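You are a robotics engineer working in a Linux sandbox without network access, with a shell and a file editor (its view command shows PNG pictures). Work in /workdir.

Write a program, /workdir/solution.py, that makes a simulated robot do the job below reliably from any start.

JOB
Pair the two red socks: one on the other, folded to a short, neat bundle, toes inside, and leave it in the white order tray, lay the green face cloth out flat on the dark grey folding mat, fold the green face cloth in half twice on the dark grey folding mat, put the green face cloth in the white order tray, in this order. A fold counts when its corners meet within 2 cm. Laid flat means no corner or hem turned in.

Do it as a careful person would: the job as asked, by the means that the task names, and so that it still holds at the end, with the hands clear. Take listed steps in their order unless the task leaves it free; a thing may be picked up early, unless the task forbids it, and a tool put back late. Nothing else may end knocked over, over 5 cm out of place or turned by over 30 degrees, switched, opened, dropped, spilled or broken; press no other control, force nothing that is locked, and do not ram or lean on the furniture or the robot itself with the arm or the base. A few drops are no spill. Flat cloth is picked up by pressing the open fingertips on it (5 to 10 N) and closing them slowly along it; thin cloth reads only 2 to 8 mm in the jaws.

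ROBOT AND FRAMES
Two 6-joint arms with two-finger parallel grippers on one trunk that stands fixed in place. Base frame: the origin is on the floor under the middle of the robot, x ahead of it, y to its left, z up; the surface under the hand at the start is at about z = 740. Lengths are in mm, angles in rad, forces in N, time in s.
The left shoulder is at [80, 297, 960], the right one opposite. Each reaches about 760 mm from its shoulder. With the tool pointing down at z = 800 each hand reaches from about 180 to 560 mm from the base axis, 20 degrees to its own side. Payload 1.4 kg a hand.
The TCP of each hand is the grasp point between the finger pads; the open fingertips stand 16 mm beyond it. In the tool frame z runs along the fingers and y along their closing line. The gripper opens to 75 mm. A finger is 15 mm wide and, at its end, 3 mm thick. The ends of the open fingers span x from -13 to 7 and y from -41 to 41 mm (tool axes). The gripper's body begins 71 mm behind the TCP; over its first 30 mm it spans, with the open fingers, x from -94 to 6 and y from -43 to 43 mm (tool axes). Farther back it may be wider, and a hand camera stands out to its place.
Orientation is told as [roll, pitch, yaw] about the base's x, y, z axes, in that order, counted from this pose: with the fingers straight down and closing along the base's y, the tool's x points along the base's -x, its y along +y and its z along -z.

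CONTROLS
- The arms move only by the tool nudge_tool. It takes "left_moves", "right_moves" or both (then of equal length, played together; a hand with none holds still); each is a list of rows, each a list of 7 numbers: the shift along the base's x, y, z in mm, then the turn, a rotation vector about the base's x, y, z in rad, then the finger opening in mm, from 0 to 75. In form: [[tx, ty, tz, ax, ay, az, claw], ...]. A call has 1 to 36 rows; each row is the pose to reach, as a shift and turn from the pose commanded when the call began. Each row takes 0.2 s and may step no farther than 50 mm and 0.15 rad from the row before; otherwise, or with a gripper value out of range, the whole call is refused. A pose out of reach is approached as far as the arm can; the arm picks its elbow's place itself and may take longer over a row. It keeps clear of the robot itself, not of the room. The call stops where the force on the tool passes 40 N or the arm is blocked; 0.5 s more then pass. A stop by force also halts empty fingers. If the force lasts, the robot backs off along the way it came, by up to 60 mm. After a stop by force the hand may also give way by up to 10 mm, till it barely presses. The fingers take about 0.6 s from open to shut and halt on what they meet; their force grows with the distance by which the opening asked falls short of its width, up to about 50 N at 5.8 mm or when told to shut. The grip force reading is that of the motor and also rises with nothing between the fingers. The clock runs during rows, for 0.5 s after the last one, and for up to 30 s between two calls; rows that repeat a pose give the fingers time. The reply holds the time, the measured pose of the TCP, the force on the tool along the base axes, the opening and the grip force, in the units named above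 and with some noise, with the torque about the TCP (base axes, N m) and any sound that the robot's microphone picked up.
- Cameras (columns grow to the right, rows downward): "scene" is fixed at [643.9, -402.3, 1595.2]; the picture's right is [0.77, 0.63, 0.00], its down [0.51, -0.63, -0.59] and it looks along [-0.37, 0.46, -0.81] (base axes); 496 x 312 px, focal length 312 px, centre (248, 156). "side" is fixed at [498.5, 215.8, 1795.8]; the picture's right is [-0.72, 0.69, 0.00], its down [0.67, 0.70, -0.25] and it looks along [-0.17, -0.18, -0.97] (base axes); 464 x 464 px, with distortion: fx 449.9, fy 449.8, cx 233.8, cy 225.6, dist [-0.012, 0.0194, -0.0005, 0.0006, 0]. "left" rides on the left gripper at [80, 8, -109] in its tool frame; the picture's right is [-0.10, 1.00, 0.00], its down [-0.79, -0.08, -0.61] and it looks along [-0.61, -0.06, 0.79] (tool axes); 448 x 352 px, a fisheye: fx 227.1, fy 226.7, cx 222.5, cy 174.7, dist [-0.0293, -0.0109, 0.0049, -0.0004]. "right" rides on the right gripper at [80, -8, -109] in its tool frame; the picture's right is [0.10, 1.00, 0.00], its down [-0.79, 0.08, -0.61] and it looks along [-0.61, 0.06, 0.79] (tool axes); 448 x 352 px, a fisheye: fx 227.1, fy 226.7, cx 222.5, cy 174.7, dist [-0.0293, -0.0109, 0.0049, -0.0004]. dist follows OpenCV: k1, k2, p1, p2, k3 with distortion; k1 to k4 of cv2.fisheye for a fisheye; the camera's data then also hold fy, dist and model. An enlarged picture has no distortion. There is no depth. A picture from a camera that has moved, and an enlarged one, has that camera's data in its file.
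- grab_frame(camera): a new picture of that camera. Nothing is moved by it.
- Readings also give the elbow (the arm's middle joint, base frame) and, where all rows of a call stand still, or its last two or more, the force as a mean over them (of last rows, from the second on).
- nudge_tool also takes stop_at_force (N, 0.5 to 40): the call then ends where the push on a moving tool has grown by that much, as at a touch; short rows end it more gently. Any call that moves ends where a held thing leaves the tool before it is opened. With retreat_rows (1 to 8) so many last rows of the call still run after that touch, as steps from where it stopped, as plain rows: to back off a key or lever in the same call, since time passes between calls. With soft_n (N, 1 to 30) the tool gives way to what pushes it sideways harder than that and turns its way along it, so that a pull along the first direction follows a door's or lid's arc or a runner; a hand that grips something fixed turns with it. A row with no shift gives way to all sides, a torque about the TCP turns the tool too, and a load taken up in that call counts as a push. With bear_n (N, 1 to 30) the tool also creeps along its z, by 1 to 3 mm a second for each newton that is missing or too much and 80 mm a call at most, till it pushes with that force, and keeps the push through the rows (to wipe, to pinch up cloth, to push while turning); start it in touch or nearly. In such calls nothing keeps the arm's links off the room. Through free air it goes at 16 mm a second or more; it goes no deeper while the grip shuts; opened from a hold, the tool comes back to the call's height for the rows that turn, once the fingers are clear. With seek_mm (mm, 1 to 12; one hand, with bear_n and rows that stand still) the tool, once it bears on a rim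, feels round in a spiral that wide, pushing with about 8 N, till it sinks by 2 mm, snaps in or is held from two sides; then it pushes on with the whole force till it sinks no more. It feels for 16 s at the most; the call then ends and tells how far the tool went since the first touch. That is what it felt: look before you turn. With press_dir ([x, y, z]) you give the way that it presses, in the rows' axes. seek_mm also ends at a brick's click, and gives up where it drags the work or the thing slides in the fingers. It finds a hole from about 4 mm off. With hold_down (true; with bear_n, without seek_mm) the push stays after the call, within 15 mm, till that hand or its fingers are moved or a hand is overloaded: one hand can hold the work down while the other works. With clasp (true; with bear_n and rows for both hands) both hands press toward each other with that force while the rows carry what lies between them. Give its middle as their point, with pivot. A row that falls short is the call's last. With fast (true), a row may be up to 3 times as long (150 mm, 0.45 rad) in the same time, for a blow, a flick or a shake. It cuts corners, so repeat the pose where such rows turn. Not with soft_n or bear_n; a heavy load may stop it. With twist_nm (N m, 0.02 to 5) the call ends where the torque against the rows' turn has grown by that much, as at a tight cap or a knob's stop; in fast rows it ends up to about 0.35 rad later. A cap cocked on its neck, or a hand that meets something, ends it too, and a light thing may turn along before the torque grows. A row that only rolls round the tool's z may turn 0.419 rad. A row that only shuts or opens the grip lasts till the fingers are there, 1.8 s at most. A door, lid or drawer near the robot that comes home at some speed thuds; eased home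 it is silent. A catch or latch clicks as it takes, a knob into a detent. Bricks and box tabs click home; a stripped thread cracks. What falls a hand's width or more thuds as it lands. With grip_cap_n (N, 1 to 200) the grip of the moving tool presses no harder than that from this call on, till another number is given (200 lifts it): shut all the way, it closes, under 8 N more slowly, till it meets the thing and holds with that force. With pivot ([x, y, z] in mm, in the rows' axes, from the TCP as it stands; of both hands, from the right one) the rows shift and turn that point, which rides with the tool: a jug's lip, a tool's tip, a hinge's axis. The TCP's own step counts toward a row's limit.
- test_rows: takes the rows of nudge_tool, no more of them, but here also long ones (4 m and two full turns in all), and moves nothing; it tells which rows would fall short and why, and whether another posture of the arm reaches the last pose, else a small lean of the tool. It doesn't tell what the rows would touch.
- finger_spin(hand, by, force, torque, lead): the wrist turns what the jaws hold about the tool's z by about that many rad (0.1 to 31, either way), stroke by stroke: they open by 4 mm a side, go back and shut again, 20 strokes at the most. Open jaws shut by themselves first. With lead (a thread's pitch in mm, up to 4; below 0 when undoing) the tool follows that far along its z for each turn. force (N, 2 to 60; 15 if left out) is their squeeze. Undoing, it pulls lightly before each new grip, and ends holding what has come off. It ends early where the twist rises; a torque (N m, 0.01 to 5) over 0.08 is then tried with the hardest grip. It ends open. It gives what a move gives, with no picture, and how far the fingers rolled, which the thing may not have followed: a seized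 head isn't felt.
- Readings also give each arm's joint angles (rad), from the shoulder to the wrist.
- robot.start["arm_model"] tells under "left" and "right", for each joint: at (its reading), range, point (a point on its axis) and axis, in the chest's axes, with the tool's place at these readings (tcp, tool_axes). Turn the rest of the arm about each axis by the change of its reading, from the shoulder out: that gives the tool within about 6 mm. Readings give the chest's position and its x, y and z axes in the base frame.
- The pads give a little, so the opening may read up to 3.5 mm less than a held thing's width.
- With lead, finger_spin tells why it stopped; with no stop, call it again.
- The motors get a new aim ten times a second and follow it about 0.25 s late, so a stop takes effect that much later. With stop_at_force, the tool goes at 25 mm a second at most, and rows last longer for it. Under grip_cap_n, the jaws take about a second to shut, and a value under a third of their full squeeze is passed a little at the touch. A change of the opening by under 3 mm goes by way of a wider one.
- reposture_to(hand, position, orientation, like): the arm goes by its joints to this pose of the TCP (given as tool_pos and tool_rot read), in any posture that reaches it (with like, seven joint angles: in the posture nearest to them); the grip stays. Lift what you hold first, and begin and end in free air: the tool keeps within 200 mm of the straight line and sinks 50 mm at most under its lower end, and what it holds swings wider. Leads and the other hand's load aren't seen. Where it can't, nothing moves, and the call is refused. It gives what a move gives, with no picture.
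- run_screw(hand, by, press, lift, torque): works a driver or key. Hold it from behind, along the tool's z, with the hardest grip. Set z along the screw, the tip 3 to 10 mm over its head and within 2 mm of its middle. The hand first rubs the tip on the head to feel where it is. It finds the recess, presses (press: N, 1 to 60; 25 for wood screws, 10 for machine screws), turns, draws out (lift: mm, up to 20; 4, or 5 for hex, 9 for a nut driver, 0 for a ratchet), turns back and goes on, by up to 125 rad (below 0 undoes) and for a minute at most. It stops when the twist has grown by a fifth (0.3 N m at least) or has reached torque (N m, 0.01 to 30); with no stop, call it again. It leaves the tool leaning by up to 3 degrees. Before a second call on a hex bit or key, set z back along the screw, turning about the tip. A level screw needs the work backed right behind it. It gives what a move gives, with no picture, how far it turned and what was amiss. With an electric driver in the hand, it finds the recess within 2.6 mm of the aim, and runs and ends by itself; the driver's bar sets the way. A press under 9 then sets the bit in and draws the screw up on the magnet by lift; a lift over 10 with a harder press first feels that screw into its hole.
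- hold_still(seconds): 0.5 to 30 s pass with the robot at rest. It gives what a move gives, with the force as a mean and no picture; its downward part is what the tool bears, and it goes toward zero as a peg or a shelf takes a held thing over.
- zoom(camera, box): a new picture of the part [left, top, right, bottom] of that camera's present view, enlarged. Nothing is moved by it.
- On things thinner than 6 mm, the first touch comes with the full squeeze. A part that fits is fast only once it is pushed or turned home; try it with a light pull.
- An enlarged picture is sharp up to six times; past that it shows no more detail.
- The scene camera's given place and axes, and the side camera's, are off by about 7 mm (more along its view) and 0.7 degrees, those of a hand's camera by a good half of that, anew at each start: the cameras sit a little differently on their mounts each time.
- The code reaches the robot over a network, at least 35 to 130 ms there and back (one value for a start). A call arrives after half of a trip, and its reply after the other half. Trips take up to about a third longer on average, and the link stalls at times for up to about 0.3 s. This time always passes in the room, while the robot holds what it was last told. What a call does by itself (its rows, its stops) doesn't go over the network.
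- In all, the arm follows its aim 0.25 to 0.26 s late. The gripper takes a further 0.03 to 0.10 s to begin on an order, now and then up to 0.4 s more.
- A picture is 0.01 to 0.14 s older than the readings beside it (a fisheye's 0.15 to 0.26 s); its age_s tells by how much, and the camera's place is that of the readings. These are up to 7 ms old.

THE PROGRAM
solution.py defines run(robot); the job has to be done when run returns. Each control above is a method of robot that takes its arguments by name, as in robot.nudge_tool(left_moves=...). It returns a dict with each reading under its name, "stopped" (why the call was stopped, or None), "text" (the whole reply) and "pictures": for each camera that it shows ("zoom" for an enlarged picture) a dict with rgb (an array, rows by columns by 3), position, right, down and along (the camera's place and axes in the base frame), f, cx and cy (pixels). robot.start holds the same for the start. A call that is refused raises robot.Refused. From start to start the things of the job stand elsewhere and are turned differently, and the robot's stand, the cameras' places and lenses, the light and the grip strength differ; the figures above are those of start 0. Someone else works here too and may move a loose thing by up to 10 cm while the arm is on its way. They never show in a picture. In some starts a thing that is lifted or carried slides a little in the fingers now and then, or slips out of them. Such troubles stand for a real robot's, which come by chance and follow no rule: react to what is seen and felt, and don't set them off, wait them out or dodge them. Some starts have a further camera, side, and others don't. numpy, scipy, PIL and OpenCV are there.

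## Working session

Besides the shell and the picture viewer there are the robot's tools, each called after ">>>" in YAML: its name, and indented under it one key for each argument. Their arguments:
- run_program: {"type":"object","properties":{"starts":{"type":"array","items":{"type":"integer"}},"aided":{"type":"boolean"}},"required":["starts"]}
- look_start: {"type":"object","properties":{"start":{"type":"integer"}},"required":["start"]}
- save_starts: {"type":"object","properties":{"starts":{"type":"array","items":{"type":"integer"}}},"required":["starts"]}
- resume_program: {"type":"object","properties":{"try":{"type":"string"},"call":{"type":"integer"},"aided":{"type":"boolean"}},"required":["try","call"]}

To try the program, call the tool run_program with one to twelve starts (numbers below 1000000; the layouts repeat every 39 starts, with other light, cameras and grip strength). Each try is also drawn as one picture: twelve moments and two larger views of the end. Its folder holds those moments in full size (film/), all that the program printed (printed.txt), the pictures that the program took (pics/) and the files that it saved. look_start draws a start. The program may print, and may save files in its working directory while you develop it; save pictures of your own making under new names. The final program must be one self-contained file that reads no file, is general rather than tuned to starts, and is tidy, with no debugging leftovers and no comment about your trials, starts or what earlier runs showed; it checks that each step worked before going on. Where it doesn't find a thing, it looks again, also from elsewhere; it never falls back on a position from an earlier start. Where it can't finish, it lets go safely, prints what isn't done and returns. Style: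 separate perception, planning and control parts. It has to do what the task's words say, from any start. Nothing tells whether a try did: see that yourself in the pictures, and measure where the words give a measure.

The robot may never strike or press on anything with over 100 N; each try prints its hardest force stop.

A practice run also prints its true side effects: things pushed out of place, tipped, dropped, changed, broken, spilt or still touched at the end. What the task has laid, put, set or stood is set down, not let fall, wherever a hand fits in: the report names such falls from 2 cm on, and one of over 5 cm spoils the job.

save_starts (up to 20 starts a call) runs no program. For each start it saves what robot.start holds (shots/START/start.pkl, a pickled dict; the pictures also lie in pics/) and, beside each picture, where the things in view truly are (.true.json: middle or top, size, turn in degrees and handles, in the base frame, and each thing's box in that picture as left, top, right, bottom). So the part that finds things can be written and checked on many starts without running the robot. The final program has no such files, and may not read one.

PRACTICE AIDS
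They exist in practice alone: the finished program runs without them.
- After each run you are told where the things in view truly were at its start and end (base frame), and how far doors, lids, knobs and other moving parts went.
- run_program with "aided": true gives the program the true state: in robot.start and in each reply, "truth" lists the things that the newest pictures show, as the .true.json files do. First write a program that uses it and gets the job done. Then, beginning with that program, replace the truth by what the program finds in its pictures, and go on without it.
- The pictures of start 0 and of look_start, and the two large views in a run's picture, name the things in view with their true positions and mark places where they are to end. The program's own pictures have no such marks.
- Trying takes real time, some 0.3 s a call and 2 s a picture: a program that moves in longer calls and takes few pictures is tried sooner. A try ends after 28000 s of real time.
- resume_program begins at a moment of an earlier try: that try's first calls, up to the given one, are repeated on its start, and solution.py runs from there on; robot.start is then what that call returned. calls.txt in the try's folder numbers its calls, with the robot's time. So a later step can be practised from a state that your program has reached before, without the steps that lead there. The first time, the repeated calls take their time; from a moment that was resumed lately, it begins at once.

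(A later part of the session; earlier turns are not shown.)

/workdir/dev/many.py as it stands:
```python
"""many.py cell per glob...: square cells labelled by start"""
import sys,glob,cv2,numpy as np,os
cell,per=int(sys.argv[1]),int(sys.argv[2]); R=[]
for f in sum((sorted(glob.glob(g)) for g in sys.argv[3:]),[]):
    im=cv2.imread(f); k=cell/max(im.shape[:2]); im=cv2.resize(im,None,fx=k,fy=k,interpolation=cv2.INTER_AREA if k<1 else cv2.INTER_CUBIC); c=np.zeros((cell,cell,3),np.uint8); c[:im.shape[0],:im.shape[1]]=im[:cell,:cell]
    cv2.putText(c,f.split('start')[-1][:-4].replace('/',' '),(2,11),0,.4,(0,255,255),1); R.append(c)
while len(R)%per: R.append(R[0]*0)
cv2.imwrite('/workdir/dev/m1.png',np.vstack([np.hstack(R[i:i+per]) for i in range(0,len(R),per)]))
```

View /workdir/dev/m1.png

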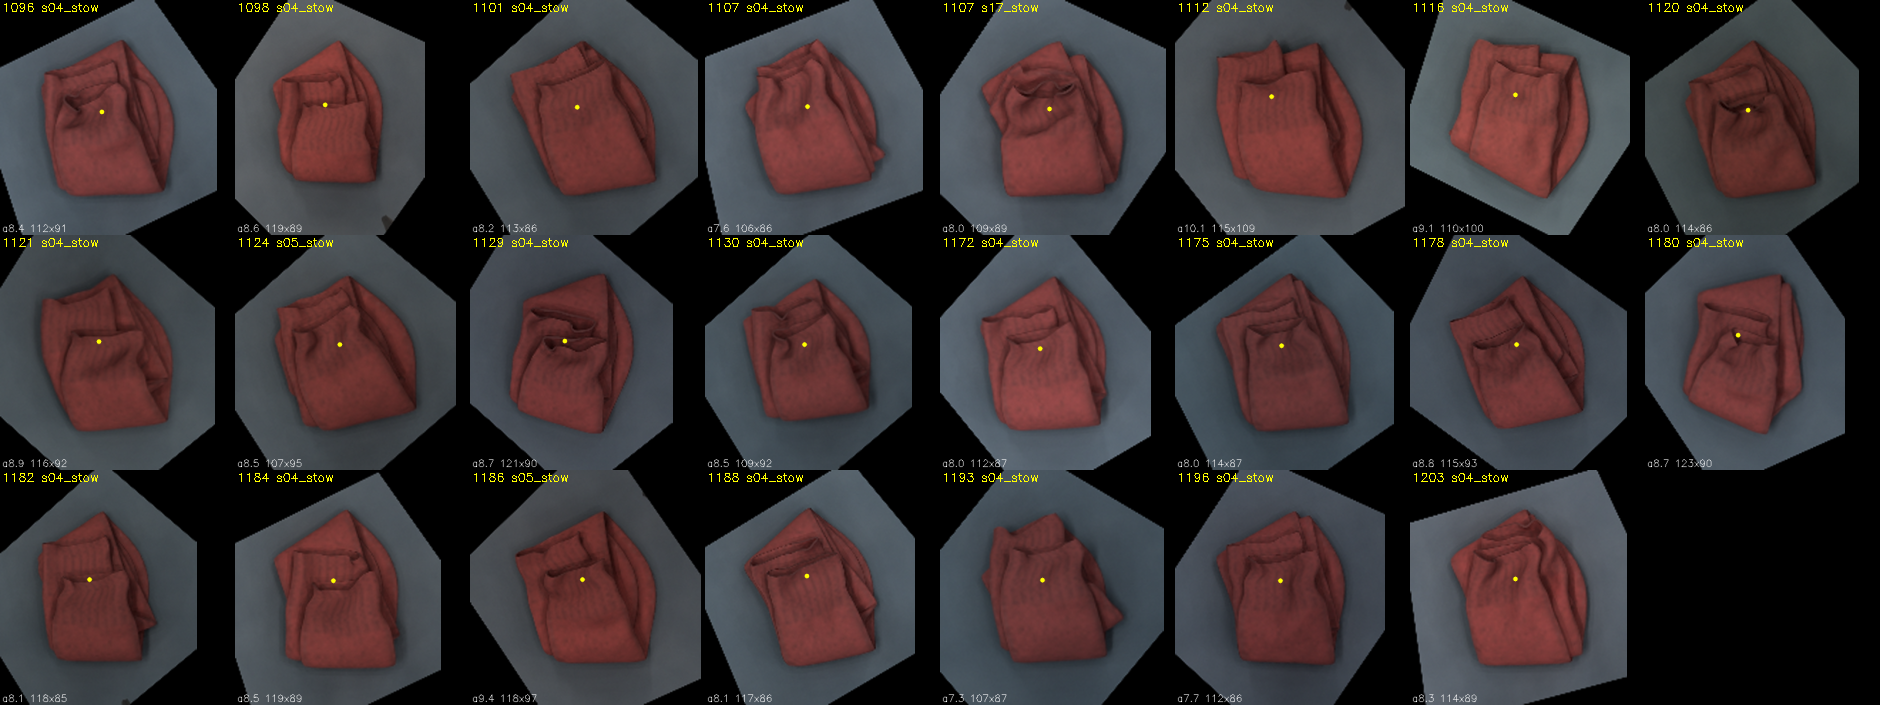

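```bash
cd /workdir; for d in runs/05[34]*; do echo -n "${d#runs/} "; awk '/DO stow/{f=1} f&&/grip_cap_n.: 45/{getline a; print a; exit}' $d/log.txt | grep -o "g=[0-9./]*" | tr '\n' ' '; grep -A16 "DO stow" $d/log.txt | grep -o "g=[0-9.]*" | tail -2 | tr '\n' ' '; grep -A30 "DO stow" $d/log.txt | grep ABOVE | head -1; echo; done | grep .; for d in runs/05[34]*; do grep STORY $d/log.txt | cut -c1-230; done | head -12
```

```text
053_start1095 
053_start1096 g=8.3/40 g=8.2 g=8.2 == ABOVE a9.8 110x109 at [705.7 314.9] off [ 5.8 -3.1]
053_start1098 g=7.2/43 g=30.2 g=39.2 == ABOVE a8.9 115x101 at [531.4 373.5] off [-0.5 -1.3]
053_start1101 g=7.6/43 g=30.7 g=39.4 == ABOVE a8.5 112x90 at [593. 371.] off [-0.  -1.7]
053_start1107 g=4.4/53 g=6.7 g=29.7 == ABOVE a14.6 189x104 at [596.7 348.1] off [ 1.3 -7. ]
053_start1112 g=5.5/46 g=29.9 g=40.2 == ABOVE a9.3 115x101 at [474.4 206.7] off [-0.8 -5. ]
053_start1116 g=7.5/44 g=30.1 g=40.2 == ABOVE a9.1 113x99 at [485.6 228.4] off [ 0.9 -5.7]
053_start1120 g=6.0/43 g=30.3 g=39.4 == ABOVE a7.8 111x85 at [599.2 335.4] off [-0.8  1.2]
053_start1121 g=5.6/48 g=5.7 g=29.7 == ABOVE a8.4 123x86 at [599.4 246. ] off [ 5.4 -1.1]
053_start1124 g=6.7/47 g=30.4 g=40.1 == ABOVE a8.7 111x94 at [491.2 362.3] off [0.9 0.7]
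053_start1129 g=6.4/47 g=5.9 g=30.5 == ABOVE a8.6 131x88 at [597.8 278.1] off [ 2.1 -1.3]
053_start1130 g=7.5/44 g=29.6 g=39.7 == ABOVE a8.6 112x93 at [440.7 422.4] off [ 0.8 -4.3]
054_start1172 g=8.0/41 g=7.3 g=7.3 == ABOVE a7.5 114x81 at [537.3 263.4] off [ 3.9 -4. ]
054_start1175 g=7.9/52 g=8.0 g=30.2 == ABOVE a8.2 116x86 at [670.8 325.5] off [ 8.6 -0.6]
054_start1178 g=7.1/44 g=6.7 g=6.7 == ABOVE a8.4 112x89 at [600.8 282.7] off [-0.1  2.9]
054_start1180 g=7.5/25 g=29.8 g=39.7 == ABOVE a8.5 126x89 at [542.6 263.4] off [ 2.9 -1.9]
054_start1182 g=5.7/50 g=30.2 g=39.6 == ABOVE a8.7 124x90 at [595.4 421.8] off [-0.3  1.4]
054_start1184 g=6.4/44 g=29.5 g=39.4 == ABOVE a12.9 191x89 at [473.9 456.4] off [0.4 2.5]
054_start1186 g=7.3/47 g=30.2 g=39.4 == ABOVE a9.1 121x95 at [533.6 269.1] off [ 3.8 -3.6]
054_start1188 g=7.8/43 g=7.6 g=29.5 == ABOVE a8.1 120x84 at [601.9 332.4] off [ 2.6 -1.5]
054_start1191 
054_start1193 g=6.6/46 g=30.2 g=39.4 == ABOVE a7.2 105x87 at [535.5 315.3] off [0.2 1.2]
054_start1196 g=7.8/45 g=29.9 g=39.6 == ABOVE a8.0 114x87 at [541.6 369.9] off [4.  1.7]
054_start1203 g=7.7/53 g=30.2 g=40.1 == ABOVE a8.3 113x90 at [484.  370.2] off [1.7 0.4]
STORY 632s stack !stopped in row 5 (right  stack toe !not in the spread spread spread spread spread !stopped in row 9 (left h spread spread spread !left hand out of reach,  spread !left hand out of reach,  spread !left hand out of
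STORY 419s stack toe cuff stow drag lay_out lay_out f1 f2 draw_in OK
STORY 481s stack toe cuff stow drag !not where  drag !stopped in row 3 (left h drag !stopped in row 8 (left h drag lay_out lay_out f1 f2 draw_in OK
STORY 440s stack toe cuff stow drag lay_out lay_out f1 f2 draw_in OK
STORY 849s stack toe cuff stow spread spread toe cuff spread spread spread spread spread stack toe cuff stow drag lay_out !not in the lay_out f1 f2 draw_in FAIL(time) ['put the face cloth in the tray']
STORY 417s stack toe cuff stow drag lay_out lay_out f1 f2 draw_in OK
STORY 674s stack toe cuff stow drag lay_out f1 f2 !not in the spread spread lay_out lay_out lay_out f1 !stopped in row 2 (right  f1 f2 draw_in OK
STORY 818s stack toe cuff stow drag !stopped in row 8 (left h drag lay_out lay_out f1 f2 spread spread spread spread spread spread lay_out lay_out f1 f2 !not in the f2 draw_in OK
STORY 628s stack toe cuff stow drag lay_out lay_out lay_out lay_out lay_out lay_out lay_out f1 f2 draw_in OK
STORY 429s stack !not in the stack toe cuff stow drag lay_out lay_out f1 f2 draw_in OK
STORY 377s stack toe cuff stow drag lay_out f1 f2 draw_in OK
STORY 383s stack toe cuff stow drag lay_out f1 f2 draw_in OK
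```

```bash
cd /workdir; python dev/many.py 150 13 'runs/054_start1172/s[01][0-9]_[lfs][a1-2p]*.png' 'runs/054_start1175/s[01][0-9]_[lfs][a1-2p]*.png' 'runs/054_start1178/s[01][0-9]_[lf][a1]*.png' 'runs/053_start1121/s[01][0-9]_[lf][a1]*.png' 'runs/053_start1120/s[012][0-9]_[lfs][a1-2p]*.png' 'runs/053_start1116/s[012][0-9]_[lfs][a1-2p]*.png'; for s in 053_start1095 053_start1124 053_start1130 053_start1112; do grep -A12 -m1 "DO stack" runs/$s/log.txt | grep "DO\|close_in\|grip_cap_n': 200\|STOP" | cut -c1-170; done
```

```text
== DO stack 1.3 l[320. 198.]y0l4>[470.4 178.1]y0 r[205. -12.]y-60l-28>[355.5 -31.6]y-55 edges l[320. 218.]>[470.5 198.1] r[188.1 -22.8]>[338.6 -42.5]
close_in l [ 2.9  2.6 25.4] > [ 0.4  0.4 -0.2] r [ 9.4  0.  21. ] > [ 7.9 -0.1  1.6]
#28 [40|109] nudge {'grip_cap_n': 200} L7 [311.8 191.7 739.9] Fz=7.2 g=2.2/34 R7 [208.5  -6.6 747. ] Fz=7.4 g=2.4/18
#31 [44|159] nudge  L20 [341.2 179.5 830.3] Fz=0.4 g=2.2/34 R20 [236.7 -25.4 834.1] Fz=1.7 g=0.1/42 STOP stopped in row 5 (right hand): the held thing left the tool; the 
== DO stack 2.4 l[322.  198.8]y-20l-12>[472.5 177.2]y-15 r[207.2 -15.9]y-40l-28>[357.5 -36.6]y-40 edges l[322.3 218.8]>[473.  197.2] r[195.  -31.7]>[345.3 -52.4]
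close_in l [ 2.2  3.3 26.6] > [2.5 1.3 1.4] r [ 1.4 -0.2 22.3] > [ 0.1 -0.6  1.7]
#28 [39|109] nudge {'grip_cap_n': 200} L7 [320.4 192.  743.9] Fz=8.2 g=2.5/19 R7 [205.3 -12.3 747.5] Fz=7.0 g=0.1/38
close_in l [-9.3 -7.8  8.2] > [ 1.6 -5.5 10.6] r [ 4.3  8.3 10.9] > [2.4 4.6 7.7]
== DO stack 1.4 l[323.4 249.2]y0l4>[475.1 228.7]y0 r[206.4  35.6]y-55l-28>[357.7  14.7]y-55 edges l[323.5 269.2]>[475.4 248.7] r[189.4  25.2]>[340.7   4.2]
close_in l [ 2.4  3.8 24.9] > [-1.2  0.3  1.4] r [ 9.1 -3.  22.1] > [ 7.5 -3.3  2.3]
#27 [41|122] nudge {'grip_cap_n': 200} L7 [319.9 239.  742.3] Fz=8.7 g=2.9/25 R7 [218.4  43.3 747.7] Fz=8.0 g=2.0/22
== DO stack 1.1 l[321.  47.]y0l4>[471.  27.]y0 r[ 205.2 -164.3]y-60l-28>[ 355.7 -184. ]y-60 edges l[321.  67.]>[471.  47.] r[ 188.4 -175.1]>[ 338.8 -194.7]
close_in l [ 2.8  0.9 27.3] > [-0.  -0.5  0.8] r [12.1 -2.3 22.4] > [ 9.4 -0.4  1.1]
#28 [40|110] nudge {'grip_cap_n': 200} L7 [316.5  43.1 741.5] Fz=8.6 g=2.7/10 R7 [ 214.3 -159.3  747.1] Fz=6.9 g=2.0/27
```

View /workdir/dev/m1.png

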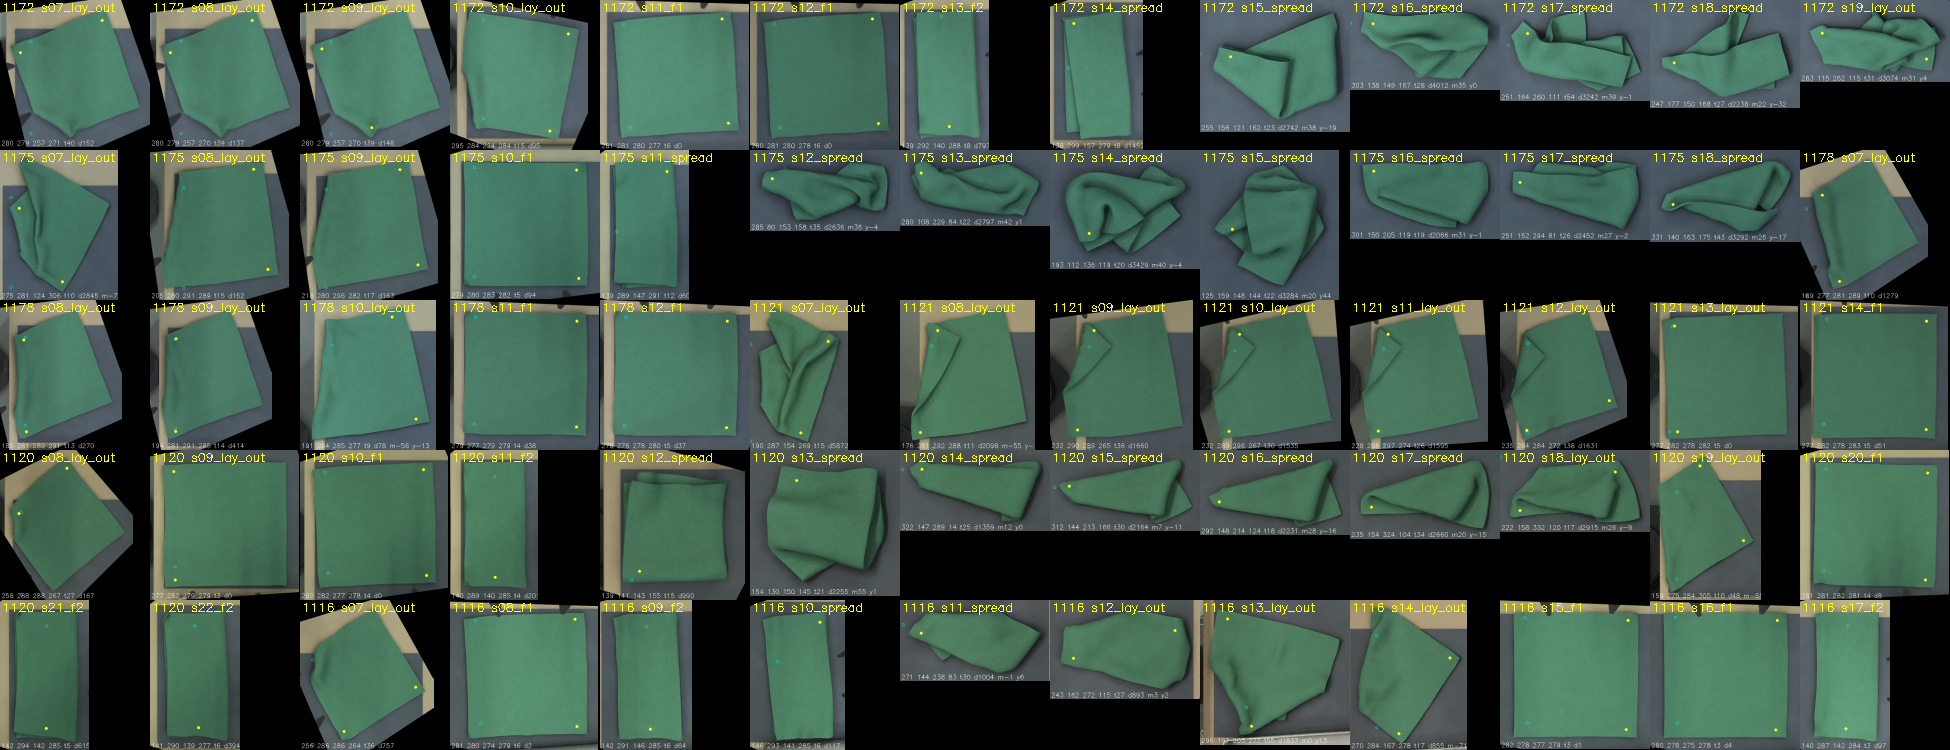

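```bash
cd /workdir; rm -rf dev/src_054; cp -r src dev/src_054; cat dev/ed.py; sed -n 1,75p src/p0_head.py; cat dev/dry.py
```

```text
def sub(f,a,b,n=1):
    s=open(f).read(); assert s.count(a)>=1,(f,a); open(f,'w').write(s.replace(a,b) if n==0 else s.replace(a,b,n))
def between(f,a,b,new):
    s=open(f).read(); i=s.index(a); j=s.index(b,i) if b else len(s); open(f,'w').write(s[:i]+new+s[j:])
H,K,S,L,Y,P,C,J=('/workdir/src/'+n+'.py' for n in 'p0_head p1_calib p2_socks p3_cloth p3_eyes p4_plan p5_control p6_job'.split())
"""Pairs two socks, lays out and folds a face cloth, and puts both in the order tray.

Lengths are in mm and angles in rad, in the robot's base frame.
"""
from collections import namedtuple
from contextlib import suppress
from itertools import combinations, permutations, product

import cv2
import numpy as np
from scipy import ndimage, sparse
from scipy.optimize import least_squares
from scipy.sparse.csgraph import dijkstra
from scipy.spatial import cKDTree
from scipy.spatial.transform import Rotation

HANDS = ("left", "right")
SIDE = {"left": 1.0, "right": -1.0}
MAT_Z = 742.0                       # height of the work surface
MAT_SIZE = (390.0, 330.0)
TRAY_HEIGHT = 40.0
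TRAY_SIZE = (340.0, 210.0)
TRAY_WALL = 6.0
CLOTH_SIDE = 278.0
SOCK_LENGTH = 308.0
SOCK_WIDTH = 62.0
THINNEST = 1.2                      # the jaws read more than this with any fabric in them
TIP = np.array([3.0, 0.0, 16.0])    # middle between the fingertips, in the tool frame
UP = np.array([0.0, 0.0, 1.0])


class Unfinished(Exception):
    """A step of the job could not be done."""


class Setback(Exception):
    """A manoeuvre went wrong; it can be tried again after a new look."""


class OutOfReach(Setback):
    """An arm has fallen short of a pose."""


class Blocked(Setback):
    """A hand has met something hard."""


# ======================================================================================
# Geometry
# ======================================================================================

Pose = namedtuple("Pose", "p R")


def turn(vector):
    vector = np.asarray(vector, float)
    if vector.ndim == 1:
        return cv2.Rodrigues(vector)[0]
    return Rotation.from_rotvec(vector.reshape(-1, 3)).as_matrix().reshape(vector.shape + (3,))


def turn_vector(matrix):
    return Rotation.from_matrix(matrix).as_rotvec()


def length(v):
    return np.linalg.norm(v, axis=-1)


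def dot(a, b):
    return (a * b).sum(-1)


def unit(v):
    return v / (np.linalg.norm(v, axis=-1, keepdims=True) + 1e-9)
"""dry run of the manoeuvres on a perfect robot: reports infeasible plans and bad rows"""
import sys; sys.path.insert(0,'/workdir/dev')
from t5 import *
import types,os
class Fake:
    class Refused(Exception): pass
    def __init__(s,n):
        s.start=pickle.load(open(f'/workdir/shots/{n}/start.pkl','rb')); s.r=dict(s.start); s.bad=[]; s.tag=''; s.rows=0
    def hold_still(s,**kw): return s.r
    def nudge_tool(s,**kw):
        b=s.body; poses={h:[b.arms[h].command] for h in HANDS}
        for h in HANDS:
            c=b.arms[h].command
            for m in kw.get(h+'_moves',[]): poses[h].append(Pose(c.p+m[:3],turn(m[3:6])@c.R))
            if h+'_moves' in kw:
                P=poses[h][-1]; s.r[h+'_tool_pos']=P.p; s.r[h+'_tool_rot']=Rotation.from_matrix(P.R@tool_axes(0).T).as_euler('xyz'); s.r[h+'_finger_gap']=max(kw[h+'_moves'][-1][6],6)
        n=max(map(len,poses.values())); s.rows+=n-1; B={}
        for h in HANDS:
            L=poses[h]+poses[h][-1:]*(n-len(poses[h])); T=Pose(np.array([p.p for p in L]),np.array([p.R for p in L])); ch=b.arms[h].chain
            _,sl,roll=ch.solve(T); B[h]=ch.balls(T)
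            if h+'_moves' not in kw: continue
            k=sl.argmin()
            if sl[k]<(0.03 if 'grip_cap_n' not in kw else 0.0): s.bad.append(f'{s.tag}:{h[0]} slack{sl[k]:.2f}@{T.p[k]}')
            if np.abs(roll).max()>ch.most_roll-.01 or np.abs(np.diff(roll)).max()>.5: s.bad.append(f'{s.tag}:{h[0]} roll')
            if b.space._off_robot(B[h]).min()<-8: s.bad.append(f'{s.tag}:{h[0]} robot{b.space._off_robot(B[h]).min():.0f}')
            if 'grip_cap_n' not in kw and b.space._off_bench(B[h]).min()<2: s.bad.append(f'{s.tag}:{h[0]} bench{b.space._off_bench(B[h]).min():.0f}@{T.p[b.space._off_bench(B[h]).argmin()]}row{b.space._off_bench(B[h]).argmin()}of{n}')
            tip=T.p+T.R@TIP; m=b.space.tray.margin(tip)
            if ((m>-8)&(m<14)&(tip[:,2]<788)).any(): s.bad.append(f'{s.tag}:{h[0]} rim')
        d=(length(B['left'][:,:,None]-B['right'][:,None])-Kinematics.RADII[:,None]-Kinematics.RADII).min()
        if d<-6: s.bad.append(f'{s.tag}:arms{d:.0f}')
        s.r['stopped']=None; return s.r
def rectsight(r,z=745):
    g=Grid(r.centre-230,r.centre+230,1.); return Sight(g,np.zeros(g.xy.shape[:2]+(3,),np.uint8),r.margin(g.xy)>0,z,green_mask)
def go(n,rng,reps=1):
    sp,mat,tray,S,socks=setup(n); F=Fake(n); job=Job(F); b=F.body=job.body; b.space.tray=tray; sp=b.space; Hd=job.handling
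    job.eyes.recheck=lambda s,g:g; job.eyes.tray_shift=lambda:0.; b.park(); F.bad=[]; costs={}
    def do(tag,f,sight,plan,*a):
        F.tag=tag; costs.setdefault(tag,[]).append(round(float(plan.cost),1))
        if np.isfinite(plan.cost): f(sight,plan,*a)
    def look(sight):
        F.tag='look'; h,pose=sp.lookout(sight.outline); b.move({h:[Way(at_height(pose.p,max(pose.p[2],920)),pose.R),Way(*pose)]}); b.park([h])
    if os.environ.get('SOCKS'):
        ch=Chance(); t=[]
        pass
        for k in(0,1):
            P=plan_spread(sp,S[k],socks[k],S[1-k].points[::20],mat,ch); do('spread',Hd.spread,S[k],P); t.append(''.join(f'{h[0]}{P.last[h].p[:2]}' for h in P.last))
        for _ in range(2):
            x=rectsight(Rect(*(mat.centre+rng.normal(0,40,2)),rng.uniform(0,3),200,70)); P=plan_spread(sp,x,read_sock(x),[],mat,ch); do('any',Hd.spread,x,P)
        print(n,round(mat.x),*t,{k:max(v) for k,v in costs.items()},' '.join(dict.fromkeys(F.bad))[:300],flush=True); return
    pl=cloth_place(sp,mat)[0]; job.eyes.aim=lambda *a:np.zeros(3); ch=Chance()
    for _ in range(reps):
        r=Rect(*(pl.centre+rng.normal(0,7,2)),rng.normal(0,.03),278,278); x=rectsight(r); q=r.corners; look(x)
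        P=plan_folds(sp,q); do('f1',Hd.fold_cloth,x,P); do('relay',Hd.lay_out,x,plan_lift(sp,x,pl,ch))
        r=Rect(*(r.centre-70*r.axes[0]),r.yaw,139,284); x=rectsight(r); look(x); P=plan_second_fold(sp,r.corners); do('f2',Hd.fold_cloth,x,P)
        do('shake',Hd.spread,x,plan_shake_out(sp,x,pl,ch))
        if P.first:
            r=Rect(*(r.centre+70*next(iter(P.goals.values())).out),r.yaw,142,146); x=rectsight(r); look(x); do('pk',Hd.draw_in,x,plan_packet(sp,r.corners))
        x=rectsight(Rect(*(tray.centre-70*tray.axes[0]-50*tray.axes[1]),tray.yaw,142,146)); do('restow',Hd.draw_in,x,plan_packet(sp,four_corners(x.outline)))
        x=rectsight(Rect(*(mat.centre+[-50,-10]),1.2,115,92)); P=plan_bundle(sp,x,-direction(1.2)); do('bundle',Hd.stow,x,P); g=P.goals['left']; costs['back']=[round(float((g.p-55*g.out-tray.centre)@tray.axes[0]))]
        x=rectsight(Rect(*(tray.centre-70*tray.axes[0]),tray.yaw+.2,142,146)); look(x); do('out',Hd.spread,x,plan_shake_out(sp,x,pl,ch))
        x=rectsight(Rect(*(mat.centre+[rng.normal(0,30),-280]),rng.uniform(0,3),220,170)); do('drag',Hd.drag,x,plan_drag(sp,x,pl,ch))
        x=rectsight(Rect(*(pl.centre+[0,-50]),rng.uniform(0,3),250,230)); do('lay',Hd.lay_out,x,plan_lift(sp,x,pl,ch))
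    print(n,mat.centre,' '.join(f'{k}{max(v)}' for k,v in costs.items() if max(v)>2.5),'|',' '.join(dict.fromkeys(F.bad))[:420],flush=True)
if __name__=='__main__':
    for n in map(int,sys.argv[1].split(',')): go(n,np.random.default_rng(n))
```

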